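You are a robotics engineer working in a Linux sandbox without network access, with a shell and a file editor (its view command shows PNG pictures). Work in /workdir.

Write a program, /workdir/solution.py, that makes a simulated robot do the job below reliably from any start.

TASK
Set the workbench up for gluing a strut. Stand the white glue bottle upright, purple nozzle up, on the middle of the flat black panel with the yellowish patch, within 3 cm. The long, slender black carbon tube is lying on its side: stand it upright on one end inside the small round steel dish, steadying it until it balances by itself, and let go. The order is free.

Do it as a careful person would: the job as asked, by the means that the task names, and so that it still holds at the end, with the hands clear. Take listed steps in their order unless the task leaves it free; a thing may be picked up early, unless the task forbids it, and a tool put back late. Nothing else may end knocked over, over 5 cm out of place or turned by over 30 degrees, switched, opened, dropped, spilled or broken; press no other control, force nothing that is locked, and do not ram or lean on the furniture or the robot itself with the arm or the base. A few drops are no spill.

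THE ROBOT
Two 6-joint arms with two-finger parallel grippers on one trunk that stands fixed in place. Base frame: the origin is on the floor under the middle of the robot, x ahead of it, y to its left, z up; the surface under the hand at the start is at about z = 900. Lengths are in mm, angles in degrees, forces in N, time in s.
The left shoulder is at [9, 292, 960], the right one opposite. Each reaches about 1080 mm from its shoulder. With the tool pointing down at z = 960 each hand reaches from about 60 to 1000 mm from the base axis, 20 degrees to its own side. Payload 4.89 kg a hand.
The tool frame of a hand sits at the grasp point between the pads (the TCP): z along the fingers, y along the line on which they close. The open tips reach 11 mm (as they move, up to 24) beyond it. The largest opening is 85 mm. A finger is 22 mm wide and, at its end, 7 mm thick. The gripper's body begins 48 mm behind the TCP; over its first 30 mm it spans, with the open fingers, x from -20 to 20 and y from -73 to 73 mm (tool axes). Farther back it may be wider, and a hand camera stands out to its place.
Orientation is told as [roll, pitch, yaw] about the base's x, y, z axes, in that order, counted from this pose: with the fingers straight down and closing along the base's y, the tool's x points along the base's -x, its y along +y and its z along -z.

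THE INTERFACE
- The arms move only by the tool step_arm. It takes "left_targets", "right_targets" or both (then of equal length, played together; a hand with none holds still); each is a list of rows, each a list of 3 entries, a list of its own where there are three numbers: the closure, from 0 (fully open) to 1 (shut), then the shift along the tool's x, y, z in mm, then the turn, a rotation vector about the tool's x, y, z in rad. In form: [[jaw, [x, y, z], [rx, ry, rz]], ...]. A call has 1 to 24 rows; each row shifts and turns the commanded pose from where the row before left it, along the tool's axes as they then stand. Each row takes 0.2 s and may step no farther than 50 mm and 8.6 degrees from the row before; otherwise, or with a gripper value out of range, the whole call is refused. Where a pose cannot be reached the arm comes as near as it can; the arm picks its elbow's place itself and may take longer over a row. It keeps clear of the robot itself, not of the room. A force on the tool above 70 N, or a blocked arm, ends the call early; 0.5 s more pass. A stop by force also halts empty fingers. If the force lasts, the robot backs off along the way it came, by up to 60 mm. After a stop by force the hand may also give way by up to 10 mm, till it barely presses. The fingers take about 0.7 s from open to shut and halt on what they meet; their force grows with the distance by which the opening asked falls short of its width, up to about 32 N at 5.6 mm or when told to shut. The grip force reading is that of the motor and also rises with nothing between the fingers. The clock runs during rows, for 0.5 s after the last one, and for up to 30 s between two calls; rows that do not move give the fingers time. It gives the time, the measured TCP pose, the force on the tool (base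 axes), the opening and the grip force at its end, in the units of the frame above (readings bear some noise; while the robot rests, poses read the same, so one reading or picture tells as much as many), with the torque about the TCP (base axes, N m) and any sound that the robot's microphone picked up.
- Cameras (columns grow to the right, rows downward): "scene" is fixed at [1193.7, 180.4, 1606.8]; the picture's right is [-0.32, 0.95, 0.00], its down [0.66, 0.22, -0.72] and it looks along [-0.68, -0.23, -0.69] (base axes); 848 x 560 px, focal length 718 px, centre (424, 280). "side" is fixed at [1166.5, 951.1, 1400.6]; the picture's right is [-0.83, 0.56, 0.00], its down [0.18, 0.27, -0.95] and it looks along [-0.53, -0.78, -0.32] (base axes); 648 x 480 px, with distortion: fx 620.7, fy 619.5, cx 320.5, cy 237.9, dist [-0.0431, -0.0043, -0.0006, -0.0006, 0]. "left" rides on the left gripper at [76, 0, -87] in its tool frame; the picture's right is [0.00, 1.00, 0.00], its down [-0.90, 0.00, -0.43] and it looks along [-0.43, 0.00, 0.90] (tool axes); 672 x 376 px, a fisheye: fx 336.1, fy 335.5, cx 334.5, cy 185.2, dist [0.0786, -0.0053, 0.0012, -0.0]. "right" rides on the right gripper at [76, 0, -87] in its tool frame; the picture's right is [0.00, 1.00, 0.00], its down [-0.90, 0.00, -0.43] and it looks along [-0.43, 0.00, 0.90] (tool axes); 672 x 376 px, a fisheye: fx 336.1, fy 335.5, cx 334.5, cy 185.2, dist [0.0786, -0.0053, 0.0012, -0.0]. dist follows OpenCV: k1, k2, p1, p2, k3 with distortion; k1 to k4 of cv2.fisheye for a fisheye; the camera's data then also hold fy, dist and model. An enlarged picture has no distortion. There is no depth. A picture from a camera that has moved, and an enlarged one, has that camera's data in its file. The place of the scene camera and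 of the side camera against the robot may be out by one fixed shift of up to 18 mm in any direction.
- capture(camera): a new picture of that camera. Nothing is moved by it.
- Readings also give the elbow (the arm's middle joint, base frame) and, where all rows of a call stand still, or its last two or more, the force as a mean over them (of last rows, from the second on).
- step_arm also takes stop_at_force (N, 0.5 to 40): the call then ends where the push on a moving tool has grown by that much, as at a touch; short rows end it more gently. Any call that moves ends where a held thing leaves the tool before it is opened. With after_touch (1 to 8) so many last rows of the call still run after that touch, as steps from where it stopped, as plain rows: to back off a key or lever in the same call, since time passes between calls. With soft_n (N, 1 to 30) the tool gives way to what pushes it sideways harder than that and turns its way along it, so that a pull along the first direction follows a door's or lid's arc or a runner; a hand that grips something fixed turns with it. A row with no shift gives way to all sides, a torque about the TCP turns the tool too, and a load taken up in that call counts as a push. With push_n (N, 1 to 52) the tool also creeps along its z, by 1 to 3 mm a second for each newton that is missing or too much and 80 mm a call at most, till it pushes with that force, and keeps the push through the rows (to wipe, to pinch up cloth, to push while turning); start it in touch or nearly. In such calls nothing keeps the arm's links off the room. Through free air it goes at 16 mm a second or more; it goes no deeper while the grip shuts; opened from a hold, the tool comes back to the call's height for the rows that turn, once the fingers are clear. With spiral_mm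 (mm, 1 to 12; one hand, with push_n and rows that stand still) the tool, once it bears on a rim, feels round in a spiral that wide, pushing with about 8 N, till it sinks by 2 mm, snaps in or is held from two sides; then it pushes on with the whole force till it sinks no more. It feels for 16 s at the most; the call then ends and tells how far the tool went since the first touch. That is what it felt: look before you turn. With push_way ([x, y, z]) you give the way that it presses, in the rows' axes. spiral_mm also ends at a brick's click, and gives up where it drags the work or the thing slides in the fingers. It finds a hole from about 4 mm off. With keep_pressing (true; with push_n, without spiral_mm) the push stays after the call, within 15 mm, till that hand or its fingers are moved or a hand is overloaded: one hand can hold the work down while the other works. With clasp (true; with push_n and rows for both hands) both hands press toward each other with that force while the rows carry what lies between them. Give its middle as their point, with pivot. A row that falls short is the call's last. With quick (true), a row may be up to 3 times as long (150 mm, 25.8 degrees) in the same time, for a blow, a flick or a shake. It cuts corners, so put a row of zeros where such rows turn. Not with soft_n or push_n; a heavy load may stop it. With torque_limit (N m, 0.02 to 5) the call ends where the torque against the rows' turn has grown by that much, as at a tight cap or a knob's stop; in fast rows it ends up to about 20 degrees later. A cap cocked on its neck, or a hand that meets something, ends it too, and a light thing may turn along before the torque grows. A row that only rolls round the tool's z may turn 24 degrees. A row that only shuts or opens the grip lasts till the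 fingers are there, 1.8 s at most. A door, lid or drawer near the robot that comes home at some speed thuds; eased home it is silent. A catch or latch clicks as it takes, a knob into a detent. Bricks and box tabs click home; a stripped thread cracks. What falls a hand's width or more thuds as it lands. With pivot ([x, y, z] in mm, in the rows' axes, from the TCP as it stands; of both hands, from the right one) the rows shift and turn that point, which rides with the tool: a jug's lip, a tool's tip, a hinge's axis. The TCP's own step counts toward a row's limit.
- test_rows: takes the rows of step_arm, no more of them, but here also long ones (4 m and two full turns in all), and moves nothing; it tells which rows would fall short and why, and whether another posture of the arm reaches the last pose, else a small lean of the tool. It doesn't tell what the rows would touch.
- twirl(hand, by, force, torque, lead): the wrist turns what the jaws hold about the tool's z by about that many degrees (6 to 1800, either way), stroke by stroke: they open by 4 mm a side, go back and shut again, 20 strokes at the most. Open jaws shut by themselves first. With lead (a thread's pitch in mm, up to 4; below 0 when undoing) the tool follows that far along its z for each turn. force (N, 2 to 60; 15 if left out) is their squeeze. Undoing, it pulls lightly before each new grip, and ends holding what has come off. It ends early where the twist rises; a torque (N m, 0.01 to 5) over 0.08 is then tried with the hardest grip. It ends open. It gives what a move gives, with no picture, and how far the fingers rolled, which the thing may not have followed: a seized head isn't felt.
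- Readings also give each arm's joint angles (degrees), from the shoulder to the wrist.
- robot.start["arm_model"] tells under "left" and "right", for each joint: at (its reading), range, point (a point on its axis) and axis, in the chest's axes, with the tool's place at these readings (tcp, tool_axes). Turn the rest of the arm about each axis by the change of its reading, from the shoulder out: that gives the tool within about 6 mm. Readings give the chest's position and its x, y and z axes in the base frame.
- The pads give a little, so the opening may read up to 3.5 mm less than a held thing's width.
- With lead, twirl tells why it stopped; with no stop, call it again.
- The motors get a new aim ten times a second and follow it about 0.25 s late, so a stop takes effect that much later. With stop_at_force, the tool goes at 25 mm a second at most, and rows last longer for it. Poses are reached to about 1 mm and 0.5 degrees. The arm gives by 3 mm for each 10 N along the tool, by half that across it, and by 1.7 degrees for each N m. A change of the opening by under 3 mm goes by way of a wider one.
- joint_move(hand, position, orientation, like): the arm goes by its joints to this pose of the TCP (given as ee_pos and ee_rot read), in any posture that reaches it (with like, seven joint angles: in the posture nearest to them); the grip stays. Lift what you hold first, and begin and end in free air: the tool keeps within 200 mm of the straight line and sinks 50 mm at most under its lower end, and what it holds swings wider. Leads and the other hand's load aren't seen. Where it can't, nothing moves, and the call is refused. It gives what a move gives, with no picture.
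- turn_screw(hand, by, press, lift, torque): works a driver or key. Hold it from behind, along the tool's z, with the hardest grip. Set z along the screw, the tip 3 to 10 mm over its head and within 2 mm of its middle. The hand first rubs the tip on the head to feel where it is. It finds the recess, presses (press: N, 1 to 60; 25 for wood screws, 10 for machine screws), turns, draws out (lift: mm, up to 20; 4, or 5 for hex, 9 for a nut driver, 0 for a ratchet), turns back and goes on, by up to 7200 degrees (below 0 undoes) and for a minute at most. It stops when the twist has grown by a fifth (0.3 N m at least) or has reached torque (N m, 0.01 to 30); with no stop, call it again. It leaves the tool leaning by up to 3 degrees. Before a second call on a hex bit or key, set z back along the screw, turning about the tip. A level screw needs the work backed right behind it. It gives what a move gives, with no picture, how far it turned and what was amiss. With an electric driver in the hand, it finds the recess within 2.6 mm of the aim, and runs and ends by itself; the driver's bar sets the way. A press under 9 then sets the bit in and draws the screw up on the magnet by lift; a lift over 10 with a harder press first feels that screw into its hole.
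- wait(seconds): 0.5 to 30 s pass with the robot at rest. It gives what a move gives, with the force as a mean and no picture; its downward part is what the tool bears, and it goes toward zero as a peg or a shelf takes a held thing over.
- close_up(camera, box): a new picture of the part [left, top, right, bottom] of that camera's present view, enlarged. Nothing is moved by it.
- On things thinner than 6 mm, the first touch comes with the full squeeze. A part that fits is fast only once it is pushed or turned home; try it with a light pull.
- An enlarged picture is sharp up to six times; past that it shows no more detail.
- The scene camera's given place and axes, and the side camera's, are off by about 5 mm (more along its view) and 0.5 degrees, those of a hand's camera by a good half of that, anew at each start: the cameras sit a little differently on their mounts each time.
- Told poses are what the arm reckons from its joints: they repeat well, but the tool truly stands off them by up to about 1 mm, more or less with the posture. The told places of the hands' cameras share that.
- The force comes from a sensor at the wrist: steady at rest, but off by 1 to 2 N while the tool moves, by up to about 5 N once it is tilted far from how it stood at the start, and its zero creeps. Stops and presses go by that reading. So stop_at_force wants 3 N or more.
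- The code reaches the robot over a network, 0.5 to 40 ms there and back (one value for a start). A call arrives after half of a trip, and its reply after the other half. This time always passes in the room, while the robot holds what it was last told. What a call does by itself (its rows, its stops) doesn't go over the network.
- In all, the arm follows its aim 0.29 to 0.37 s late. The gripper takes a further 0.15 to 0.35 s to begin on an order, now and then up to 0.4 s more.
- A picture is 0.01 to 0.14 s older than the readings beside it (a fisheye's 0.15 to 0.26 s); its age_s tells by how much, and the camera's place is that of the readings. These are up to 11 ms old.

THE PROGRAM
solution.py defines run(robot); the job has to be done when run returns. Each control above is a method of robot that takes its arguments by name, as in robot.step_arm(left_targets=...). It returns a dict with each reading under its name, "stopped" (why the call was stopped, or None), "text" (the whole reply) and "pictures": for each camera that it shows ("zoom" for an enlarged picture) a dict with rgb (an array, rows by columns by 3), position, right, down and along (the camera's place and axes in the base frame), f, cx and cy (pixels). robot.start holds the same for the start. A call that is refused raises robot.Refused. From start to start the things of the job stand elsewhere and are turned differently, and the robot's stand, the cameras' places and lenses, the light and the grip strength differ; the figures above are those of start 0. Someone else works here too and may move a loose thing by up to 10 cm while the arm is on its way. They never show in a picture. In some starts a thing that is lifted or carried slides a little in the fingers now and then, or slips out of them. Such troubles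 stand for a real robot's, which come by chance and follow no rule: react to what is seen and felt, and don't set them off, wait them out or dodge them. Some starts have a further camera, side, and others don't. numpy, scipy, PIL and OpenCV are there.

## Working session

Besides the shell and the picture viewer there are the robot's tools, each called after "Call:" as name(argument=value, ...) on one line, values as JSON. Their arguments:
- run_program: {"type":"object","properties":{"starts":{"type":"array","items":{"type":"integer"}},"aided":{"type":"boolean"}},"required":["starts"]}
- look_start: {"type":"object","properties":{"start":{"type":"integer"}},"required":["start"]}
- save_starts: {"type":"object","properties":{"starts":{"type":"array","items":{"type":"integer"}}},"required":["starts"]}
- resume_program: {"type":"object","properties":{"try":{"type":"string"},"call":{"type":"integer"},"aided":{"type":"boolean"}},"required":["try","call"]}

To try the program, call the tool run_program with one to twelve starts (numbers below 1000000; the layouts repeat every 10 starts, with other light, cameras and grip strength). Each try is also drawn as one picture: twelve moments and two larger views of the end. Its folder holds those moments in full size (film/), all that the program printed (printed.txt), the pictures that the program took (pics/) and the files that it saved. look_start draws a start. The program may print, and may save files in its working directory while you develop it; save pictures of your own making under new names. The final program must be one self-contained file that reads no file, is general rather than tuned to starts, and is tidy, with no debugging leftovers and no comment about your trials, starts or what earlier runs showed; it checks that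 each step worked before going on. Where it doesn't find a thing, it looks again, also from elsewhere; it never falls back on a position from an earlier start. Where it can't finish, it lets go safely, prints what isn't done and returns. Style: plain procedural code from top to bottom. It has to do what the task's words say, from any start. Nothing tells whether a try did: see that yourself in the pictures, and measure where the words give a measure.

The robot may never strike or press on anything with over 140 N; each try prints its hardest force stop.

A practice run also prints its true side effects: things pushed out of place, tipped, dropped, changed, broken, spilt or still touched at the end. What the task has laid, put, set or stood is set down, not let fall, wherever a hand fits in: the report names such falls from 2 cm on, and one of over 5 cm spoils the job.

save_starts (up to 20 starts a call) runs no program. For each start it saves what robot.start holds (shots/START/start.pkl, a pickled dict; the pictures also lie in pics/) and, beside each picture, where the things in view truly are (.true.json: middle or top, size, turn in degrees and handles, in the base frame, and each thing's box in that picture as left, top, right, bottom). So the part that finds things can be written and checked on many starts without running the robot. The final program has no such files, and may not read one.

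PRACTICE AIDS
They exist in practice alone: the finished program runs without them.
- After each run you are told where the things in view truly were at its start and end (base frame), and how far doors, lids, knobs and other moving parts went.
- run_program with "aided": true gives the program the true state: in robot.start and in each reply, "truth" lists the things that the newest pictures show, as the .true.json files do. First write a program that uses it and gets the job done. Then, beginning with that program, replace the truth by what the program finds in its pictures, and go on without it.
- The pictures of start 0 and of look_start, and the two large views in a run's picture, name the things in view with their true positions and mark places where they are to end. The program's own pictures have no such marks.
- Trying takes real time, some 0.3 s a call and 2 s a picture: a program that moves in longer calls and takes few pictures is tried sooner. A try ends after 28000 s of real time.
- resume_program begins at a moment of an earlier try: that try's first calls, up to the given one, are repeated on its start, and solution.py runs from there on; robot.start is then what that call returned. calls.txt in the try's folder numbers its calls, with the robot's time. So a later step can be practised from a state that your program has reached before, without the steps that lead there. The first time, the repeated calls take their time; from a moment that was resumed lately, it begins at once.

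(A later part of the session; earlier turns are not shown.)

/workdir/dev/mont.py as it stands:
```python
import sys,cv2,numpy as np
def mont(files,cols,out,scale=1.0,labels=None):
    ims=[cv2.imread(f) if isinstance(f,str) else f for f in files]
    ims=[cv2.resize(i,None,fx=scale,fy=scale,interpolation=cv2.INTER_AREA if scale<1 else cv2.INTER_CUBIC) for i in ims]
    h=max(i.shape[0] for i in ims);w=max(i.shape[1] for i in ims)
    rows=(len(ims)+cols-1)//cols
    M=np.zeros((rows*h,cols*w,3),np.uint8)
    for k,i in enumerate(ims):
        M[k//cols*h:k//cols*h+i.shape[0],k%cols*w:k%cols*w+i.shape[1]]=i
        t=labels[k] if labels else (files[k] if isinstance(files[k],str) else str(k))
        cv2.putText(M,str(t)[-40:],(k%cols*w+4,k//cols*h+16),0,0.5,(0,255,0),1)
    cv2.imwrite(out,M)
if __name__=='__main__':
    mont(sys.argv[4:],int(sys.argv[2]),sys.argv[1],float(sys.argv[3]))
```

```bash
cd /workdir && cat dev/mk.sh && wc -l dev/p1.py dev/p2.py && cat dev/p1.py
```

```text
#!/bin/sh
cd /workdir; cat dev/p1.py dev/p2.py "$@" > solution.py; python3 -m py_compile solution.py
  328 dev/p1.py
  625 dev/p2.py
  953 total
"""Stand the glue bottle on the black panel, then stand the carbon tube in the steel dish.

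The bottle goes first, so that nothing has to be carried past the balanced tube. Everything is
found with the hand cameras. Lengths are in mm and angles in degrees, in the base frame.
"""
import cv2
import numpy as np
from scipy import ndimage, sparse
from scipy.sparse.csgraph import dijkstra
from scipy.spatial.transform import Rotation

BENCH = 900.0                            # height of the bench top
TUBE_LENGTH, TUBE_RADIUS = 400.0, 11.0
DISH_RADIUS, DISH_RIM, DISH_FLOOR = 50.0, 41.0, 7.0
PANEL_LENGTH, PANEL_WIDTH, PANEL_TOP = 160.0, 110.0, 4.0
BOTTLE_WIDTH, BOTTLE_DEPTH, BOTTLE_TOP = 66.0, 42.0, 175.0
BOTTLE_SHOULDER, BOTTLE_CAP = 98.0, 142.0  # heights over the bottle's foot

CAP_GRIP, BODY_GRIP = 150.0, 78.0        # heights over its foot at which the bottle is gripped
TUBE_GRIP = 13.0                         # how far beyond the TCP the tube lies in the fingers
HOVER = BENCH + BOTTLE_TOP + 50          # height at which the fingers clear the standing bottle
CARRY_LOW, CARRY_HIGH = 18.0, 62.0       # gap under a load over bare bench, and over other things
LOOKOUTS = [(410, 260, 1450, 8), (500, 240, 1380, 14), (400, 430, 1420, 0)]  # camera x, |y|, z, lean

UP = np.array([0.0, 0.0, 1.0])
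TOOL_DOWN = np.diag([-1.0, 1.0, -1.0])
HAND_CAMERA = np.array([76.0, 0.0, -87.0])
SIDE = {"left": 1, "right": -1}
OTHER = {"left": "right", "right": "left"}

CELL = 2.5                               # the bench is mapped on a grid with cells of this size
GRID = np.stack(np.meshgrid(np.arange(380, 1000, CELL), np.arange(-760, 760, CELL), indexing="ij"), -1)

now = {}                                 # the robot's latest readings
jaw = {}                                 # the closure that each gripper was last told
standing = {}                            # tall things to keep off, name: (top middle, radius)


# ---------------------------------------------------------------- geometry

def unit(vector):
    return vector / np.linalg.norm(vector)


def gap(a, b):
    """Distance between two points as seen from above."""
    return float(np.linalg.norm(np.asarray(a)[:2] - np.asarray(b)[:2]))


def at_height(point, z):
    return np.array([point[0], point[1], z], float)


def towards(heading):
    return np.array([np.cos(np.radians(heading)), np.sin(np.radians(heading)), 0.0])


def heading_of(vector):
    return float(np.degrees(np.arctan2(vector[1], vector[0])))


def wrap(angle, period=360.0):
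    return (angle + period / 2) % period - period / 2


def turned(rotvec):
    return cv2.Rodrigues(np.asarray(rotvec, float))[0]


def rotvec_of(matrix):
    return Rotation.from_matrix(matrix).as_rotvec()


def facing(heading, lean=0.0):
    """Tool axes with the fingers leaning from straight down towards a heading, camera behind."""
    return turned(UP * np.radians(heading)) @ turned([0, -np.radians(lean), 0]) @ TOOL_DOWN


def camera_at(position, heading, lean):
    """The tool pose that puts the hand's camera at this position."""
    axes = facing(heading, lean)
    return np.asarray(position, float) - axes @ HAND_CAMERA, axes


# ---------------------------------------------------------------- pictures

def bend(view, angle):
    """Fisheye image radius, in focal lengths, of a ray at this angle (rad) from the optical axis."""
    return angle * np.polyval([*view["dist"][::-1], 1.0], angle ** 2)


def project(view, points):
    offset = points - view["position"]
    x, y, z = offset @ view["right"], offset @ view["down"], offset @ view["along"]
    radius = np.hypot(x, y) + 1e-9
    scale = bend(view, np.arctan2(radius, z)) / radius
    return np.stack([view["cx"] + view["f"] * x * scale, view["cy"] + view["fy"] * y * scale], -1)


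def ray(view, u, v):
    x, y = (u - view["cx"]) / view["f"], (v - view["cy"]) / view["fy"]
    radius = np.hypot(x, y) + 1e-9
    angles = np.linspace(0, 1.5, 300)
    angle = np.interp(radius, bend(view, angles), angles)
    return np.sin(angle) * (x * view["right"] + y * view["down"]) / radius + np.cos(angle) * view["along"]


def sample(view, layer, points):
    """A layer of the view at a two-dimensional array of points; NaN where they are not seen."""
    pixels = project(view, points).astype(np.float32)
    return cv2.remap(view[layer], pixels, None, cv2.INTER_LINEAR, borderValue=float("nan"))


def grid_at(height):
    return np.dstack([GRID, np.full(GRID.shape[:2], BENCH + height)])


def classify(picture):
    """Add layers that tell, against the colour of the wood, what is dark, purple or a thing at all."""
    view = dict(picture)
    red, green, blue = cv2.split(np.log(cv2.GaussianBlur(picture["rgb"].astype(np.float32), (0, 0), 0.7) + 10))
    rows, columns = np.indices(red.shape)
    across, below = np.abs(columns - view["cx"]) / view["f"], (rows - view["cy"]) / view["f"] - 0.125
    fingers = (below > 0) & (across > 0.29) & ((across < 0.46 + 1.2 * below) | (below > 0.23))
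    view["light"] = np.where(fingers, np.nan, (red + green + blue) / 3)
    view["warm"] = red - blue
    view["magenta"] = (red + blue) / 2 - green

    bench = grid_at(0)[::6, ::6]
    colours = np.stack([sample(view, layer, bench).ravel() for layer in ("light", "warm", "magenta")], -1)
    colours = colours[np.isfinite(colours).all(-1)]
    light, warm, magenta = np.median(colours[colours[:, 1] >= np.percentile(colours[:, 1], 45)], axis=0)

    view["dark"] = np.clip((light - view["light"] - 0.3) / 0.3, 0, 1)
    view["thing"] = np.maximum(np.clip((0.75 - view["warm"] / warm) / 0.35, 0, 1), view["dark"])
    view["pale"] = np.nan_to_num(view["thing"] - 0.6 * view["dark"])
    view["purple"] = (view["magenta"] > magenta + 0.24) & (view["warm"] < 0.45 * warm) & ~fingers
    return view


def look(robot, hand):
    return classify(robot.capture(camera=hand)["pictures"][hand])


def plan_view(views, layer, height, combine=np.fmin):
    """A layer of the views, laid on a level plane over the bench; 0.5 where none of them sees it."""
    return np.nan_to_num(combine.reduce([sample(view, layer, grid_at(height)) for view in views]), nan=0.5)


def best_match(plan, shape, reach, headings):
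    """Where a shape stands out best on a plan view: its score (1 at best), middle and heading.

    shape(along, across) gives the masks of the shape itself and of a margin that differs from it.
    """
    steps = CELL * np.arange(-int(reach / CELL), int(reach / CELL) + 1)
    offsets = np.stack(np.meshgrid(steps, steps, indexing="ij"), -1)
    matches = []
    for heading in headings:
        inside, margin = shape(np.abs(offsets @ towards(heading)[:2]), np.abs(offsets @ towards(heading + 90)[:2]))
        kernel = (inside / inside.sum() - margin / margin.sum()).astype(np.float32)
        scores = cv2.filter2D(plan - 0.5, -1, kernel, borderType=cv2.BORDER_CONSTANT)
        cell = np.unravel_index(scores.argmax(), scores.shape)
        matches.append((float(scores[cell]), GRID[cell], heading))
    return max(matches, key=lambda match: match[0])


# ---------------------------------------------------------------- the panel and the dish

def panel_shape(along, across):
    outside = np.maximum(along - PANEL_LENGTH / 2, across - PANEL_WIDTH / 2)
    patch = np.hypot(along, across) < 18
    return (outside < 0) & (outside > -20), (outside > 0) & (outside < 12) | patch


def dish_shape(along, across):
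    outside = np.hypot(along, across) - DISH_RADIUS
    return (outside < 0) & (outside > -16), (outside > 0) & (outside < 12)


def panel_in(views):
    """The middle and the heading of the panel, or None."""
    plan = plan_view(views, "dark", PANEL_TOP, np.fmax)
    score, middle, heading = best_match(plan, panel_shape, 120, range(0, 180, 5))
    return (at_height(middle, BENCH + PANEL_TOP), heading) if score > 0.6 else None


def dish_in(views):
    """The middle of the dish's floor, or None."""
    score, middle, _ = best_match(plan_view(views, "thing", DISH_RIM), dish_shape, 65, [0])
    return at_height(middle, BENCH + DISH_FLOOR) if score > 0.6 else None


# ---------------------------------------------------------------- the bottle

def cap_in(view):
    """The pixel and the radius of the most solid purple blob, which is the bottle's cap, or None."""
    solid = ndimage.gaussian_filter(view["purple"].astype(float), 3) * view["purple"]
    blobs, _ = ndimage.label(view["purple"] | ndimage.binary_closing(view["purple"], np.ones((5, 5))))
    if solid.max() < 0.45:
        return None
    depth = ndimage.distance_transform_edt(ndimage.binary_fill_holes(blobs == blobs.flat[solid.argmax()]))
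    cores, _ = ndimage.label(depth > 0.75 * depth.max())
    row, column = ndimage.center_of_mass(cores == cores.flat[depth.argmax()])
    return np.array([column, row]), float(depth.max())


def cap_at_height(view, z):
    """Where the cap is if it is at this height, or None."""
    cap = cap_in(view)
    if cap is None:
        return None
    direction = ray(view, *cap[0])
    return view["position"] + direction * (z - view["position"][2]) / direction[2]


def bottle_outline(cap, axis, wide):
    """Points whose hull is the bottle's body, from its foot to its neck."""
    angles = np.linspace(0, 2 * np.pi, 24, endpoint=False)[:, None]
    thin = np.cross(axis, wide)
    oval = [np.sign(part) * np.abs(part) ** 0.8 for part in (np.cos(angles), np.sin(angles))]
    body = oval[0] * wide * BOTTLE_WIDTH / 2 + oval[1] * thin * BOTTLE_DEPTH / 2
    neck = (np.cos(angles) * wide + np.sin(angles) * thin) * 12
    foot = cap - axis * BOTTLE_CAP
    return np.vstack([foot + body, foot + axis * BOTTLE_SHOULDER + body, cap - axis * 9 + neck])


def outline_contrast(view, outline):
    """By how much the inside of an outline looks more like the white bottle than the margin round it."""
    hull = cv2.convexHull(np.round(project(view, outline) * 8).astype(np.int32))
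    inside = cv2.fillConvexPoly(np.zeros(view["thing"].shape, np.uint8), hull, 1, shift=3)
    margin = cv2.dilate(inside, np.ones((13, 13), np.uint8)) - inside
    return cv2.mean(view["pale"], inside)[0] - cv2.mean(view["pale"], margin)[0]


def bottle_in(views):
    """The bottle as two views show it, or None.

    Its heading is that of its wide side where it is upright, else that from its foot to its cap.
    """
    caps = [cap_in(view) for view in views]
    if any(cap is None for cap in caps):
        return None
    rays = [ray(view, *cap[0]) for view, cap in zip(views, caps)]
    baseline = views[1]["position"] - views[0]["position"]
    ranges = np.linalg.lstsq(np.c_[rays[0], -rays[1]], baseline, rcond=None)[0]
    points = [view["position"] + direction * length for view, direction, length in zip(views, rays, ranges)]
    height = np.mean(points, axis=0)[2] - BENCH
    if np.linalg.norm(points[0] - points[1]) > 10 or not -10 < height < BOTTLE_TOP + 30:
        return None

    upright = height > BOTTLE_CAP - 22
    if upright:
        height, rise = BOTTLE_CAP, 90.0
    elif height < BOTTLE_DEPTH / 2 + 12:
        height, rise = BOTTLE_DEPTH / 2, 0.0
    else:
        rise = np.degrees(np.arcsin((height - BOTTLE_DEPTH / 2) / BOTTLE_CAP))
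    caps = [cap_at_height(view, BENCH + height) for view in views]
    fits = []
    for heading in range(0, 180 if upright else 360, 3):
        axis = towards(heading) * np.cos(np.radians(rise)) + UP * np.sin(np.radians(rise))
        wide = towards(heading if upright else heading + 90)
        score = np.mean([outline_contrast(view, bottle_outline(cap, axis, wide)) for view, cap in zip(views, caps)])
        fits.append((score, dict(cap=np.mean(caps, axis=0), axis=axis, upright=upright, rise=rise, heading=heading)))
    score, bottle = max(fits, key=lambda fit: fit[0])
    return bottle if score > 0.2 else None


# ---------------------------------------------------------------- the tube

def tube_shape(along, across):
    outside = np.maximum(along - TUBE_LENGTH / 2, across - TUBE_RADIUS - 1)
    return outside < 0, (outside > 2) & (outside < 14)


def lying_tube_in(views):
    """The two ends of the tube as it lies on the bench, roughly, or None."""
    matches = [best_match(plan_view([view], "dark", TUBE_RADIUS), tube_shape, 220, range(0, 180, 2))
               for view in views]
    score, middle, heading = max(matches, key=lambda match: match[0])
    half = towards(heading) * TUBE_LENGTH / 2
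    return at_height(middle, BENCH + TUBE_RADIUS) + np.array([-half, half]) if score > 0.45 else None


def tube_edges(view, ends, stations, offsets):
    """How well a dark bar of the tube's width shows at stations along a line and offsets from it.

    Also gives the direction of the offsets, which is square to the line and to the view.
    """
    normal = unit(np.cross(ends[1] - ends[0], ends[0] - view["position"]))
    middles = ends[0] + stations[:, None, None] * (ends[1] - ends[0]) + offsets[None, :, None] * normal
    strength = 0
    for way in (normal, -normal):
        outer, inner = (sample(view, "light", middles + way * (TUBE_RADIUS + step)) for step in (2.2, -2.2))
        strength = strength + np.nan_to_num(np.tanh(2.5 * (outer - inner))) / 2
    return strength, normal


def fit_tube(views, ends, slack):
    """Move the ends sideways, by about slack at most, onto the tube in the views; None if one lacks it."""
    stations = np.linspace(0.02, 0.98, 60)
    for reach in (slack, 5):
        offsets = np.linspace(-reach, reach, 81)
        pairs = np.indices((81, 81)).reshape(2, -1)
        lines = np.rint(np.outer(pairs[0], 1 - stations) + np.outer(pairs[1], stations)).astype(int)
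        normals, shifts = [], []
        for view in views:
            strength, normal = tube_edges(view, ends, stations, offsets)
            scores = strength[np.arange(len(stations)), lines].mean(1)
            if scores.max() < 0.3:
                return None
            normals.append(normal)
            shifts.append(offsets[pairs[:, scores.argmax()]])
        ends = ends + (np.linalg.pinv(normals, rcond=0.05) @ shifts).T
    return ends


def fit_tube_ends(views, ends):
    """Slide the ends along their line until they match those of the tube on the wood."""
    axis = unit(ends[1] - ends[0])
    places = np.arange(-120, TUBE_LENGTH + 121)
    evidence = 0
    for view in views:
        strength, _ = tube_edges(view, ends, places / TUBE_LENGTH, np.zeros(1))
        wood = 1 - sample(view, "thing", ends[0] + places[:, None, None] * axis)
        evidence = evidence + (strength - np.nan_to_num(wood))[:, 0]
    start = places[np.convolve(evidence, np.ones(int(TUBE_LENGTH) + 1), "valid").argmax()]
    return ends[0] + np.outer([start, start + TUBE_LENGTH], axis)
```

```bash
cd /workdir && cat dev/p2.py
```

```text
# ---------------------------------------------------------------- the arms

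def pose(hand):
    axes = Rotation.from_euler("xyz", now[hand + "_ee_rot"], degrees=True).as_matrix() @ TOOL_DOWN
    return np.array(now[hand + "_ee_pos"], float), axes


def opening(hand):
    return now[hand + "_grip_width"]


def steps_between(start, goal, length, angle):
    """Poses on the straight way to a goal, no more than a length and an angle apart."""
    shift, turn = goal[0] - start[0], rotvec_of(start[1].T @ goal[1])
    count = int(np.ceil(max(1, np.linalg.norm(shift) / length, np.degrees(np.linalg.norm(turn)) / angle)))
    return [(start[0] + shift * k / count, start[1] @ turned(turn * k / count)) for k in range(1, count + 1)]


def arm_at(hand, angles):
    """The tool's position and axes, and each joint's place and axis, at these joint angles."""
    model = now["arm_model"][hand]
    axes, shift = np.eye(3), np.array(now["chest position"], float)
    points, ways = [], []
    for point, way, change in zip(np.array(model["point"]), np.array(model["axis"]), angles - model["at"]):
        points.append(axes @ point + shift)
        ways.append(axes @ way)
        axes = axes @ turned(way * np.radians(change))
        shift = points[-1] - axes @ point
    return axes @ model["tcp"] + shift, axes @ np.transpose(model["tool_axes"]), np.array(points), np.array(ways)


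def solve_arm(hand, goal, angles):
    """Joint angles near the given ones for a tool pose, well inside their ranges, or None."""
    low, high = np.transpose(now["arm_model"][hand]["range"])
    margin = np.where(high > low, 8, 0)
    for _ in range(25):
        position, axes, points, ways = arm_at(hand, angles)
        error = np.r_[goal[0] - position, 200 * rotvec_of(goal[1] @ axes.T)]
        if np.linalg.norm(error) < 1:
            inside = np.all(angles >= low + margin) and np.all(angles <= high - margin)
            return angles if inside and abs(angles[5]) > 12 else None
        jacobian = np.vstack([np.cross(ways, position - points).T, 200 * ways.T])
        change = jacobian.T @ np.linalg.solve(jacobian @ jacobian.T + 25 * np.eye(6), error)
        angles = angles + np.degrees(change) / max(1, np.abs(change).max() / 0.3)
    return None


def arm_is_clear(hand, angles):
    """Whether wrist and camera stay over the bench, and the arm off the tall things."""
    position, axes, points, _ = arm_at(hand, angles)
    camera = position + axes @ HAND_CAMERA
    if points[3:6, 2].min() < BENCH + 85 or camera[2] < BENCH + 50:
        return False
    corners = np.vstack([points[3:], position])
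    links = np.linspace(corners[:-1], corners[1:], 8).reshape(-1, 3)
    return not any(gap(point, top) < radius + 65 and point[2] < top[2] + 65
                   for top, radius in standing.values() for point in links)


def poses_in_reach(hand, poses):
    """How many of the poses the hand can go through in turn, on straight ways from where it is."""
    start, angles = pose(hand), np.array(now[hand + "_joint angles"], float)
    for count, goal in enumerate(poses):
        for step in steps_between(start, goal, 50, 12):
            angles = solve_arm(hand, step, angles)
            if angles is None or not arm_is_clear(hand, angles):
                return count
        start = goal
    return len(poses)


def in_reach(hand, poses):
    return poses_in_reach(hand, poses) == len(poses)


def send(robot, hand, rows, **options):
    """Play rows for one hand; tells whether all of them ran."""
    for first in range(0, len(rows), 24):
        now.update(robot.step_arm(**{hand + "_targets": rows[first:first + 24]}, **options))
        if now["stopped"]:
            return False
    return True


def rest(hand, seconds):
    return [[jaw[hand], [0, 0, 0], [0, 0, 0]]] * round(seconds / 0.2)


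def follow(robot, hand, poses, speed=200, force=None):
    """Go straight through the poses (speed in mm/s), stopping at a force; tells whether it got there.

    A free move ends with a short rest, since a picture shows the moment before it was asked for.
    """
    rows, last = [], pose(hand)
    for goal in poses:
        for step in steps_between(last, goal, speed * 0.2, np.clip(speed / 20, 3, 8)):
            rows.append([jaw[hand], (last[1].T @ (step[0] - last[0])).tolist(),
                         rotvec_of(last[1].T @ step[1]).tolist()])
            last = step
    ran = send(robot, hand, rows, stop_at_force=force) if force else send(robot, hand, rows + rest(hand, 0.4))
    return ran and np.linalg.norm(pose(hand)[0] - last[0]) < 6


def shift_by(robot, hand, offset, speed=100, force=None):
    position, axes = pose(hand)
    return follow(robot, hand, [(position + offset, axes)], speed, force)


def rise_to(robot, hand, z):
    shift_by(robot, hand, UP * max(0, z - pose(hand)[0][2]))


def grip(robot, hand, closure, pause=0.0):
    """Set the closure, hold still for a pause, and give the opening."""
    jaw[hand] = closure
    send(robot, hand, rest(hand, 0.2 + pause))
    return opening(hand)


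def touch_down(robot, hand, depth, speed):
    """Lower by up to a depth until two light stops in a row come at one height; tells if they did."""
    position, axes = pose(hand)
    last_stop = np.inf
    for _ in range(8):
        if follow(robot, hand, [(position - UP * depth, axes)], speed, force=3):
            return False
        height = pose(hand)[0][2]
        if abs(height - last_stop) < 2.5:
            return True
        last_stop = height
    return False


def lookout(hand, place=LOOKOUTS[0]):
    x, y, z, lean = place
    return camera_at([x, SIDE[hand] * y, z], 0, lean)


def park(robot, hand, place=LOOKOUTS[0]):
    goal = lookout(hand, place)
    if np.linalg.norm(pose(hand)[0] - goal[0]) > 5:
        follow(robot, hand, [goal])


def search(robot, *finders):
    """Look over the bench from one lookout after another till every finder has found its thing.

    Gives the finds (None for a thing not found) and the last views.
    """
    finds, views = [None] * len(finders), []
    for place in LOOKOUTS:
        for hand in SIDE:
            if place is LOOKOUTS[0] or in_reach(hand, [lookout(hand, place)]):
                park(robot, hand, place)
        views = [look(robot, hand) for hand in SIDE]
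        finds = [finder(views) if find is None else find for find, finder in zip(finds, finders)]
        if all(find is not None for find in finds):
            break
    for hand in SIDE:
        park(robot, hand)
    return finds, views


def two_views(robot, hand, target, offsets):
    """Views of a target from the first two of these camera offsets that the hand can take up."""
    views = []
    for offset in offsets:
        slant = np.degrees(np.arctan2(np.hypot(*offset[:2]), offset[2]))
        viewpoint = camera_at(target + offset, heading_of(-offset), slant - 17)
        if len(views) < 2 and in_reach(hand, [viewpoint]) and follow(robot, hand, [viewpoint]):
            views.append(look(robot, hand))
    return views if len(views) == 2 else None


def nearer_hand(point):
    return "left" if point[1] > 0 else "right"


# ---------------------------------------------------------------- free room on the bench

def cell_of(point):
    index = np.rint((point[:2] - GRID[0, 0]) / CELL).astype(int)
    return tuple(np.clip(index, 0, np.array(GRID.shape[:2]) - 1))


def distance_from(mask):
    return ndimage.distance_transform_edt(~mask) * CELL


def obstacles(views, bottle, dish, panel):
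    """The cells where the bottle cannot stand: off the bench, not seen, or taken by another thing.

    The panel is free if it is given. Things get a wider berth on their far side, since a nudge from
    there could roll them off the bench.
    """
    blocked = ndimage.binary_opening(plan_view(views, "thing", TUBE_RADIUS) >= 0.5)
    if panel is not None:
        along, across = (np.abs((GRID - panel[0][:2]) @ towards(panel[1] + turn)[:2]) for turn in (0, 90))
        blocked &= (along > PANEL_LENGTH / 2 + 12) | (across > PANEL_WIDTH / 2 + 12)
    for point in np.linspace(bottle["cap"] + bottle["axis"] * 10, bottle["cap"] - bottle["axis"] * 125, 10):
        blocked &= np.linalg.norm(GRID - point[:2], axis=-1) > 45
    if dish is not None:
        blocked |= np.linalg.norm(GRID - dish[:2], axis=-1) < DISH_RADIUS
    blocked[3:] |= blocked[:-3].copy()
    return blocked


def spare_room(blocked, edgewise):
    """For each cell, the room left round the bottle: turned any way, or with its wide side along y."""
    if not edgewise:
        return distance_from(blocked) - np.hypot(BOTTLE_WIDTH, BOTTLE_DEPTH) / 2
    smear = np.ones((1, 2 * int(BOTTLE_WIDTH / 3 / CELL) + 1), bool)
    return distance_from(ndimage.binary_dilation(blocked, smear)) - BOTTLE_DEPTH / 2 - 2


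def near_edge(blocked):
    """The cells so close to the bench's front edge that a toppling bottle could go over it."""
    return distance_from(np.cumsum(~blocked, axis=0) == 0) < 90


def find_route(blocked, start, goal):
    """Waypoints from start to goal that keep to bare bench, well away from things and the edge."""
    room = spare_room(blocked, edgewise=True)
    cost = (1 + 40 * (room < 4) + 6 * np.exp(-np.maximum(room, 0) / 12) + 8 * near_edge(blocked)).ravel()
    cells = np.arange(cost.size).reshape(blocked.shape)
    moves = [(cells[:-1], cells[1:], 1), (cells[:, :-1], cells[:, 1:], 1),
             (cells[:-1, :-1], cells[1:, 1:], 2 ** 0.5), (cells[:-1, 1:], cells[1:, :-1], 2 ** 0.5)]
    links = np.hstack([[a.ravel(), b.ravel(), (cost[a] + cost[b]).ravel() * length] for a, b, length in moves])
    graph = sparse.csr_matrix((links[2], links[:2].astype(int)), shape=(cost.size, cost.size))
    _, onward = dijkstra(graph, directed=False, indices=cells[cell_of(goal)], return_predecessors=True)
    path = [cells[cell_of(start)]]
    while onward[path[-1]] >= 0:
        path.append(onward[path[-1]])
    picks = np.linspace(0, len(path) - 1, 2 + len(path) // 13).astype(int)
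    return [start[:2], *GRID.reshape(-1, 2)[np.array(path)[picks[1:-1]]], goal[:2]]


def is_free(room, start, end):
    return all(room[cell_of(point)] > 3 for point in np.linspace(start, end, 15))


def free_spot(blocked, near, radius):
    """The place closest to a point that has bare bench for a radius round it."""
    cost = np.linalg.norm(GRID - near[:2], axis=-1)
    cost += 20 * np.maximum(0, radius - distance_from(blocked)) + 200 * near_edge(blocked)
    return GRID[np.unravel_index(cost.argmin(), cost.shape)]


# ---------------------------------------------------------------- placing the bottle

def rough_cap_in(views):
    """Where the cap is if the bottle stands, by the view that shows it largest, or None."""
    shown = [(cap[1], view) for view in views if (cap := cap_in(view))]
    return cap_at_height(max(shown, key=lambda pair: pair[0])[1], BENCH + BOTTLE_CAP) if shown else None


def inspect_bottle(robot, rough_cap):
    """Look at the bottle from close by, and from elsewhere if need be; gives it and the views."""
    hand = nearer_hand(rough_cap)
    offsets = np.array([[-130, -90, 260], [-130, 90, 260], [-230, 70, 300], [-230, -70, 300], [-60, 0, 280]])
    for choice in (offsets, offsets[::-1]):
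        views = two_views(robot, hand, rough_cap, choice)
        bottle = views and bottle_in(views)
        if bottle:
            return bottle, views
    return None, []


def plan_carry(bottle, route, blocked):
    """Choose the hand and the grip that take the bottle farthest along the route, or None.

    Fingers straight down on its flat sides come first; they lean only where the reach asks for it.
    Gives the hand, the axes for gripping and for carrying, and the legs as (end, is it free).
    """
    any_way, edgewise = spare_room(blocked, False), spare_room(blocked, True)
    for lean in (0, 20, 35):
        plans = []
        for hand in SIDE:
            if lean:
                outward = heading_of(route[0] - np.array(now[hand + "_elbow"][:2]))
                turns = [(outward, outward)]
            else:
                turns = [(bottle["heading"], 90), (bottle["heading"] - 180, -90)]
            for first, then in turns:
                if abs(first) > 140:
                    continue
                gripping, carrying = facing(first, lean), facing(then, lean)
                room = any_way if lean else edgewise
                legs = [(route[0], is_free(any_way if abs(first - then) > 10 else room, route[0], route[0]))]
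                legs += [(end, is_free(room, start, end)) for start, end in zip(route, route[1:])]
                poses = [(at_height(route[0], HOVER), gripping)]
                poses += [(at_height(end, HOVER), carrying) for end in route]
                count = poses_in_reach(hand, poses) - 1
                while 0 < count < len(route) and not is_free(room, route[count - 1], route[count - 1]):
                    count -= 1
                if count == len(route) or count > 3:
                    plans.append((hand, gripping, carrying, legs[:count]))
        if plans:
            return max(plans, key=lambda plan: len(plan[3]))
    return None


def has_slid(robot, hand, gripped):
    """Whether the cap has left the place in the fingers that it had when it was gripped."""
    cap = cap_in(look(robot, hand)) if opening(hand) > 24 else None
    return cap is None or np.linalg.norm(cap[0] - gripped[0]) > 13


def dish_has_moved(robot, hand, dish):
    seen = dish_in([look(robot, hand)])
    return seen is not None and gap(seen, dish) > 18


def carry_bottle(robot, bottle, goal, dish, blocked):
    """Take the standing bottle by its cap and carry it towards the goal, as far as one hand gets.

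    It goes slowly and just over the bench, and is set down early if it slides or the way changes.
    """
    plan = plan_carry(bottle, find_route(blocked, bottle["cap"], goal), blocked)
    if plan is None:
        return
    hand, gripping, carrying, legs = plan
    park(robot, OTHER[hand])
    if not follow(robot, hand, [(at_height(bottle["cap"], HOVER), gripping)]):
        return
    cap = cap_at_height(look(robot, hand), BENCH + BOTTLE_CAP)
    if cap is None or gap(cap, bottle["cap"]) > 15:
        return
    follow(robot, hand, [(at_height(cap, HOVER - 20), gripping)], 100)
    arrived = follow(robot, hand, [(at_height(cap, BENCH + CAP_GRIP), gripping)], 25, force=6)
    gripped = cap_in(look(robot, hand)) if arrived and 24 < grip(robot, hand, 1.0) < 36 else None

    for end, free in legs if gripped else []:
        z = BENCH + CAP_GRIP + (CARRY_LOW if free else CARRY_HIGH)
        position, axes = pose(hand)
        if abs(z - position[2]) > 5:
            follow(robot, hand, [(at_height(position, z), axes)], 40)
            if has_slid(robot, hand, gripped) and (free or opening(hand) < 8):
                break
        if not follow(robot, hand, [(at_height(end, z), carrying)], 25, force=4.5):
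            break
        if has_slid(robot, hand, gripped) and (free or opening(hand) < 8):
            break
        if free and dish is not None and gap(end, dish) < 250 and dish_has_moved(robot, OTHER[hand], dish):
            break

    if gripped and opening(hand) > 8:
        touch_down(robot, hand, pose(hand)[0][2] - BENCH - CAP_GRIP + 10, 10)
    grip(robot, hand, 0.0)
    rise_to(robot, hand, HOVER)


def sweep(start, end, first, last):
    """Poses from one point to another while (heading, lean) goes from first to last."""
    return [(point, facing(*angles)) for point, angles in zip(np.linspace(start, end, 7), np.linspace(first, last, 7))]


def plan_righting(bottle, blocked):
    """A hand and its poses for a fallen bottle (over it, at it, then on to where it is lowered), or None.

    If no hand can turn it upright from where it lies, it is first laid down in a handier place.
    """
    middle = bottle["cap"] - bottle["axis"] * (BOTTLE_CAP - BODY_GRIP)
    middle[2] = max(middle[2], BENCH + 26)
    heading, hands = wrap(bottle["heading"]), [nearer_hand(middle), OTHER[nearer_hand(middle)]]
    spot = at_height(free_spot(blocked, middle, 60), BENCH + BODY_GRIP + 45)
    options = [(hand, spot, (heading, lean - 90 + bottle["rise"]), (end, lean))
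               for lean in (45, 55) for hand in hands for end in (np.clip(heading, -45, 45), 0, heading)]
    for hand in hands:
        spot = at_height(free_spot(blocked, np.array([660, SIDE[hand] * 380]), 100), BENCH + 26 + CARRY_HIGH)
        for first, rise in ((heading, bottle["rise"]), (wrap(heading + 180), -bottle["rise"])):
            options.append((hand, spot, (first, rise), (np.copysign(90, first), 0)))
    for hand, spot, first, last in options:
        axes, lifted = facing(*first), middle + UP * CARRY_HIGH
        poses = [(middle + UP * 130, axes), (middle, axes), (lifted, axes),
                 *sweep(at_height(spot, lifted[2]), spot, first, last)]
        lowered, over = (spot - UP * 45, poses[-1][1]), (at_height(spot, HOVER), poses[-1][1])
        if in_reach(hand, [*poses, lowered, over, lookout(hand)]):
            return hand, poses
    return None


def right_bottle(robot, bottle, blocked):
    """Take a fallen bottle by its body and stand it up on a free spot."""
    for hand in SIDE:
        park(robot, hand)
    plan = plan_righting(bottle, blocked)
    if plan is None:
        return
    hand, poses = plan
    follow(robot, hand, [poses[0], (poses[1][0] + UP * 55, poses[1][1])])
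    follow(robot, hand, [poses[1]], 25, force=6)
    if pose(hand)[0][2] < poses[1][0][2] + 12 and 35 < grip(robot, hand, 1.0) < 76:
        follow(robot, hand, poses[2:], 60)
        if opening(hand) > 8:
            touch_down(robot, hand, pose(hand)[0][2] - BENCH - 20, 10)
    grip(robot, hand, 0.0)
    shift_by(robot, hand, -pose(hand)[1][:, 2] * 120)
    rise_to(robot, hand, HOVER + 30)


def place_bottle(robot):
    """Look and carry, by turns, until the bottle is seen standing on the middle of the panel."""
    standing.pop("bottle", None)
    bottle = None
    for _ in range(20):
        (rough_cap, panel, dish), views = search(robot, rough_cap_in, panel_in, dish_in)
        if rough_cap is None:
            break
        bottle, close_views = inspect_bottle(robot, rough_cap)
        if bottle is None:
            continue
        if not bottle["upright"]:
            right_bottle(robot, bottle, obstacles(views + close_views, bottle, dish, None))
            continue
        if panel is None or gap(bottle["cap"], panel[0]) < 100:
            panel = panel_in(close_views) or panel
        if panel is None:
            break
        if gap(bottle["cap"], panel[0]) < 15:
            standing["bottle"] = at_height(bottle["cap"], panel[0][2] + BOTTLE_TOP), BOTTLE_WIDTH / 2
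            return True
        carry_bottle(robot, bottle, panel[0], dish, obstacles(views + close_views, bottle, dish, panel))
    if bottle:
        standing["bottle"] = bottle["cap"] + UP * (BOTTLE_TOP - BOTTLE_CAP), BOTTLE_WIDTH / 2
    return False


# ---------------------------------------------------------------- standing the tube up

def inspect_lying_tube(robot, ends):
    """The ends of the lying tube by two close views, or None."""
    middle = ends.mean(0)
    across = towards(wrap(heading_of(ends[1] - ends[0]) + 90, 180))
    offsets = [UP * 370 - across * distance for distance in (190, 40, 300)]
    views = two_views(robot, "right" if middle[1] < 120 else "left", middle, offsets)
    ends = views and fit_tube(views, ends, 30)
    if ends is None:
        return None
    ends = fit_tube_ends(views, ends)
    if ends[:, 2].max() < BENCH + TUBE_RADIUS + 14:
        ends[:, 2] = BENCH + TUBE_RADIUS
    return ends


def holding(middle, heading, rise):
    """The tool pose that holds the tube by its middle, its head towards a heading and raised by an angle."""
    axes = facing(heading, rise)
    return middle - axes[:, 2] * TUBE_GRIP, axes


def raising(ends, heading):
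    """Poses that lift the tube off the bench and tip it upright, the fingers then towards a heading."""
    middle, axis = ends.mean(0), unit(ends[1] - ends[0])
    first = heading + wrap(heading_of(axis) - heading), np.degrees(np.arcsin(axis[2]))
    poses = [holding(middle, *first)]
    for turn, rise in np.linspace(first, (heading, 90), 10):
        z = ends[:, 2].min() - TUBE_RADIUS + CARRY_HIGH + TUBE_LENGTH / 2 * abs(np.sin(np.radians(rise)))
        poses.append(holding(at_height(middle, max(z, middle[2] + 20) + 5), turn, rise))
    return poses


def plan_raising(ends, dish):
    """The hand, the ends as (foot, head) and the heading with which the tube gets into the dish, or None."""
    for hand in ("right", "left"):
        for heading in -SIDE[hand] * np.array([45, 30, 15, 60, 0]):
            for order in sorted((ends, ends[::-1]), key=lambda pair: (pair[0] - pair[1]) @ towards(heading)):
                poses = raising(order, heading)
                over, placed = (holding(dish + UP * (TUBE_LENGTH / 2 + lift), heading, 90) for lift in (CARRY_HIGH, 0))
                drawn_back = placed[0] - placed[1][:, 2] * 110, placed[1]
                hover = poses[0][0] + UP * 140, poses[0][1]
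                if in_reach(hand, [hover, *poses, over, placed, drawn_back, lookout(hand)]):
                    return hand, order, heading
    return None


def pick_up_tube(robot, hand, ends, heading):
    """Grip the tube by its middle and tip it upright; gives the poses gone through, or None."""
    position, axes = raising(ends, heading)[0]
    if not follow(robot, hand, [(position + UP * 140, axes)]):
        return None
    views = [look(robot, hand)]
    seen = fit_tube(views, ends, 15)
    if seen is None or gap(fit_tube_ends(views, seen)[0], seen[0]) > 30:
        return None
    poses = raising(seen, heading)
    position, axes = poses[0]
    grip(robot, hand, 0.4)
    follow(robot, hand, [(position + UP * 100, axes), (position + UP * 42, axes)], 150)
    follow(robot, hand, [(position + UP * 8, axes)], 25, force=6)
    if touch_down(robot, hand, pose(hand)[0][2] - position[2] + 10, 7):
        shift_by(robot, hand, UP * 4)
    if abs(grip(robot, hand, 1.0) - 2 * TUBE_RADIUS) < 5:
        poses[0] = pose(hand)
        if follow(robot, hand, poses[1:], 75) and opening(hand) > TUBE_RADIUS:
            return poses
    lay_tube_back(robot, hand, poses[:2])
    return None


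def lay_tube_back(robot, hand, poses):
    """Go back through the poses that raised the tube, if it is still held, and let go of it."""
    if abs(opening(hand) - 2 * TUBE_RADIUS) < 5:
        follow(robot, hand, poses[:0:-1], 75)
        touch_down(robot, hand, pose(hand)[0][2] - poses[0][0][2] + 5, 15)
    grip(robot, hand, 0.4)
    rise_to(robot, hand, HOVER)
    grip(robot, hand, 0.0)


def held_ends(hand):
    """Where foot and head of the tube are if it sits in the fingers as it was gripped."""
    position, axes = pose(hand)
    return position + axes[:, 2] * TUBE_GRIP + np.outer([1, -1], axes[:, 0]) * TUBE_LENGTH / 2


def inspect_upright_tube(robot, holder, ends, dish):
    """The ends of the upright tube and the dish, as the other hand sees them from two sides, or None."""
    watcher = OTHER[holder]
    offsets = [towards(SIDE[watcher] * bearing) * 320 + UP * 290 for bearing in (100, 170, 135, 85)]
    target = at_height(ends[0], BENCH + 140)
    for choice in (offsets, offsets[::-1]):
        views = two_views(robot, watcher, target, choice)
        if views:
            seen, seen_dish = fit_tube(views, ends, 25), dish_in(views)
            if seen is not None and seen_dish is not None and gap(seen_dish, dish) < 150:
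                over_wood = gap(seen[0], seen_dish) > 2 * DISH_RADIUS
                return fit_tube_ends(views, seen) if over_wood else seen, seen_dish
    return None


def tilt_of(ends):
    return np.degrees(np.arccos(unit(ends[1] - ends[0])[2]))


def seat_tube(robot, hand, dish):
    """Bring the held tube down on the middle of the dish's floor until it is seen to stand plumb there."""
    ends, touching = held_ends(hand), False
    for _ in range(9):
        seen = inspect_upright_tube(robot, hand, ends, dish) if opening(hand) > TUBE_RADIUS else None
        if seen is None:
            break
        ends, dish = seen
        if touching and tilt_of(ends) < 1.4 and gap(ends[0], dish) < 11:
            return ends
        position, axes = pose(hand)
        in_hand = (ends - position) @ axes
        plumb = turned(np.cross(unit(ends[1] - ends[0]), UP) * (tilt_of(ends) > 0.9)) @ axes
        seated = dish - plumb @ in_hand[0]
        over = seated + UP * CARRY_HIGH
        poses = [(at_height(position, over[2]), axes), (over, plumb)]
        if not in_reach(hand, [*poses, (seated, plumb)]):
            break
        follow(robot, hand, poses, 60)
        touching = False
        if gap(ends[0], dish) < 25 and tilt_of(ends) < 4:
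            follow(robot, hand, [(seated + UP * 8, plumb)], 20, force=4)
            touching = touch_down(robot, hand, 40, 5)
        position, axes = pose(hand)
        ends = position + in_hand @ axes.T
    shift_by(robot, hand, UP * max(0, dish[2] + CARRY_HIGH - ends[0][2]))
    return None


def release_tube(robot, hand):
    """Ease the fingers off, let the tube settle between them, then open and draw the hand back."""
    grip(robot, hand, 0.67, pause=2.0)
    grip(robot, hand, 0.45, pause=1.0)
    grip(robot, hand, 0.0, pause=0.4)
    shift_by(robot, hand, -pose(hand)[1][:, 2] * 110, 60)


def stand_tube(robot):
    """Pick the tube up and stand it in the dish, until it is seen to stand there by itself."""
    for _ in range(6):
        (ends, dish), _ = search(robot, lying_tube_in, dish_in)
        if ends is None or dish is None:
            return False
        ends = inspect_lying_tube(robot, ends)
        park(robot, "left")
        plan = None if ends is None else plan_raising(ends, dish)
        if plan is None:
            continue
        hand, ends, heading = plan
        park(robot, OTHER[hand])
        poses = pick_up_tube(robot, hand, ends, heading)
        if poses is None:
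            continue
        ends = seat_tube(robot, hand, dish)
        if ends is None:
            park(robot, OTHER[hand])
            lay_tube_back(robot, hand, poses)
            continue
        release_tube(robot, hand)
        park(robot, hand)
        seen = inspect_upright_tube(robot, hand, ends, at_height(ends[0], dish[2]))
        if seen and tilt_of(seen[0]) < 3 and gap(seen[0][0], seen[1]) < DISH_RADIUS - TUBE_RADIUS:
            standing["tube"] = at_height(seen[0][1], dish[2] + TUBE_LENGTH), TUBE_RADIUS + 30
            return True
    return False


# ---------------------------------------------------------------- the job

def bottle_is_on_panel(robot):
    (cap, panel), _ = search(robot, rough_cap_in, panel_in)
    return cap is not None and panel is not None and gap(cap, panel[0]) < 24


def run(robot):
    now.update(robot.start)
    jaw.update(left=0.0, right=0.0)
    standing.clear()
    bottle_placed = place_bottle(robot)
    tube_stands = stand_tube(robot)
    if bottle_placed and not bottle_is_on_panel(robot):
        bottle_placed = place_bottle(robot)
    for hand in SIDE:
        park(robot, hand)
    print("The glue bottle stands on the panel." if bottle_placed
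          else "Not done: the glue bottle does not stand on the middle of the panel.")
    print("The tube stands in the dish." if tube_stands
          else "Not done: the tube does not stand in the dish.")
```

```bash
cd /workdir && cat dev/knock.py && cat dev/brief.sh && cat dev/diffs.py && ls runs && dev/mk.sh dev/trace.py dev/knock.py && echo built
```

```text
# ---- development harness: knocks the bottle over somewhere, then runs the real program
_real_run=run
LAY={(619,-366):0,(625,-384):1,(730,-147):2,(710,-283):3,(669,-188):4,(777,-478):5,(611,-424):6,(541,-212):7,(698,-476):8,(710,-454):9}
SC={0:((650,-350),-90),1:((680,-330),90),2:((660,250),20),3:((680,-400),180),4:((610,313),60),5:((720,-20),90),6:((720,-250),180),7:((680,200),-135),8:((700,-450),-30),9:((700,330),135)}
def run(robot):
    now.update(robot.start)
    b=[t for t in robot.start['truth'] if t['name']=='glue bottle'][0]['centre']
    lay=min(LAY,key=lambda k:gap(k,b));P,d=SC[LAY[lay]];P=np.array([*P,900.])
    for _ in range(10):
        (rough_cap, panel, dish), views = search(robot, rough_cap_in, panel_in, dish_in)
        bottle, cv = inspect_bottle(robot, rough_cap)
        if gap(bottle['cap'],P)<25: break
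        carry_bottle(robot,bottle,P,dish,obstacles(views+cv,bottle,dish,panel))
    h=nearer_hand(P);c=bottle['cap'];R=facing(0)
    grip(robot,h,1.0)
    follow(robot,h,[(at_height(c-towards(d)*50,1140),R),(at_height(c-towards(d)*50,1050),R)])
    follow(robot,h,[(at_height(c+towards(d)*55,1040),R)],150)
    rise_to(robot,h,1200);grip(robot,h,0.0)
    r=robot.capture(camera='scene')
    _log.write('KNOCKED '+str([(t['name'],t['centre'],t.get('yaw')) for t in r['truth'] if t['name'] in('glue bottle','carbon tube','steel dish')])+'\n')
    m=now['arm_model'];robot.start.update({k:v for k,v in now.items()})
    _real_run(robot)
#!/bin/sh
# short view of a traced run
for d in "$@"; do echo "== $d"; grep -E "bottle_in|plan_carry|has_slid.*True|dish_has_moved.*True|touch_down|grip \[.* 1.00\]|carry_bottle|righting|right_bottle|plan_raising|lay_tube|inspect_upright|inspect_lying|stand_tube|place_bottle|on_panel|follow.*False" $d/log.txt | grep -vE "^[0-9.]+    follow.*(10|7|5)\] -> False" | sed -E 's/ stopped in row ([0-9]+).*/ stop\1/; s/axis:\[[^]]*\]//; s/has_slid.*True/SLID/; s/inspect_upright_tube.*tilt/upright tilt/' | cut -c1-170; done
import sys,json,cv2,numpy as np,glob,re
sys.path.insert(0,'dev')
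from vis0 import load,ortho
from mont import mont
ims=[];lab=[]
for d in sys.argv[1:]:
    parts=[]
    for hand,(y0,y1) in(('right',(-750,0)),('left',(0,750))):
        vs=[load(f) for f in sorted(glob.glob(f'{d}/pics/*_{hand}.png'))[1:]]
        vs=[v for v in vs if abs(v['position'][2]-1450)<5]
        a,b=[cv2.GaussianBlur(ortho(v,905,400,1100,y0,y1,4),(0,0),1).astype(int) for v in (vs[0],vs[-1])]
        parts.append(np.clip(np.abs(a-b)*3,0,255).astype(np.uint8))
    ims.append(np.hstack(parts));lab.append(d[-8:])
mont(ims,4,'/tmp/m.png',0.85,lab)
002_start0
003_start0
004_start1
005_start0
005_start1
005_start2
005_start3
005_start4
005_start5
006_start0
006_start1
006_start5
006_start8
007_start0
007_start1
007_start2
007_start5
008_start20
008_start21
008_start22
008_start23
008_start24
008_start25
008_start26
008_start27
008_start28
008_start29
010_start0
011_start1
011_start2
011_start3
011_start4
011_start5
011_start6
011_start7
011_start8
011_start9
012_start30
012_start31
012_start32
012_start33
012_start34
012_start35
012_start36
012_start37
012_start38
012_start39
012_start42
012_start47
013_start20
013_start21
013_start22
013_start23
013_start24
013_start25
013_start26
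013_start27
013_start28
013_start29
014_start22
014_start26
014_start27
014_start29
015_start20
015_start21
015_start22
015_start23
015_start24
015_start25
015_start26
015_start27
015_start28
015_start29
016_start20
016_start23
016_start25
016_start26
016_start28
016_start29
built
```

Call:
run_program(starts=[29], aided=true)

```text
start 29: the program crashed; ended at 0 s after 0 calls; force stops 0; side effects: none; picture: runs/017_start29/film.png
truly, at the start (base frame, mm): glue bottle middle [710.0, -454.0, 987.0], turned 50.0 degrees; carbon panel middle [655.0, 445.0, 902.0], turned 119.0 degrees; carbon tube middle [603.0, 0.0, 911.0], turned -90.0 degrees; steel dish middle [740.0, 30.0, 921.0], turned -90.0 degrees; brushless motor middle [870.0, 140.0, 923.0], turned -90.0 degrees
truly, at the end (base frame, mm): glue bottle middle [710.0, -454.0, 987.0], turned 50.0 degrees; carbon panel middle [655.0, 445.0, 902.0], turned 119.0 degrees; carbon tube middle [603.0, 0.0, 911.0], turned -90.0 degrees; steel dish middle [740.0, 30.0, 921.0], turned -90.0 degrees; brushless motor middle [870.0, 140.0, 923.0], turned -90.0 degrees
Traceback (most recent call last):
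  File "solution.py", line 1004, in run
    (rough_cap, panel, dish), views = search(robot, rough_cap_in, panel_in, dish_in)
                                      ~~~~~~^^^^^^^^^^^^^^^^^^^^^^^^^^^^^^^^^^^^^^^^
  File "solution.py", line 484, in search
    park(robot, hand, place)
    ~~~~^^^^^^^^^^^^^^^^^^^^
  File "solution.py", line 472, in park
    follow(robot, hand, [goal])
    ~~~~~~^^^^^^^^^^^^^^^^^^^^^
  File "solution.py", line 976, in w
    try: r=fn(*a,**k)
           ~~^^^^^^^^
  File "solution.py", line 427, in follow
    rows.append([jaw[hand], (last[1].T @ (step[0] - last[0])).tolist(),
                 ~~~^^^^^^
KeyError: 'left'
```

```bash
cd /workdir && sed -i 's/^    now.update(robot.start)$/    now.update(robot.start); jaw.update(left=0.0, right=0.0)/' dev/knock.py && dev/mk.sh dev/trace.py dev/knock.py && echo built
```

```text
built
```

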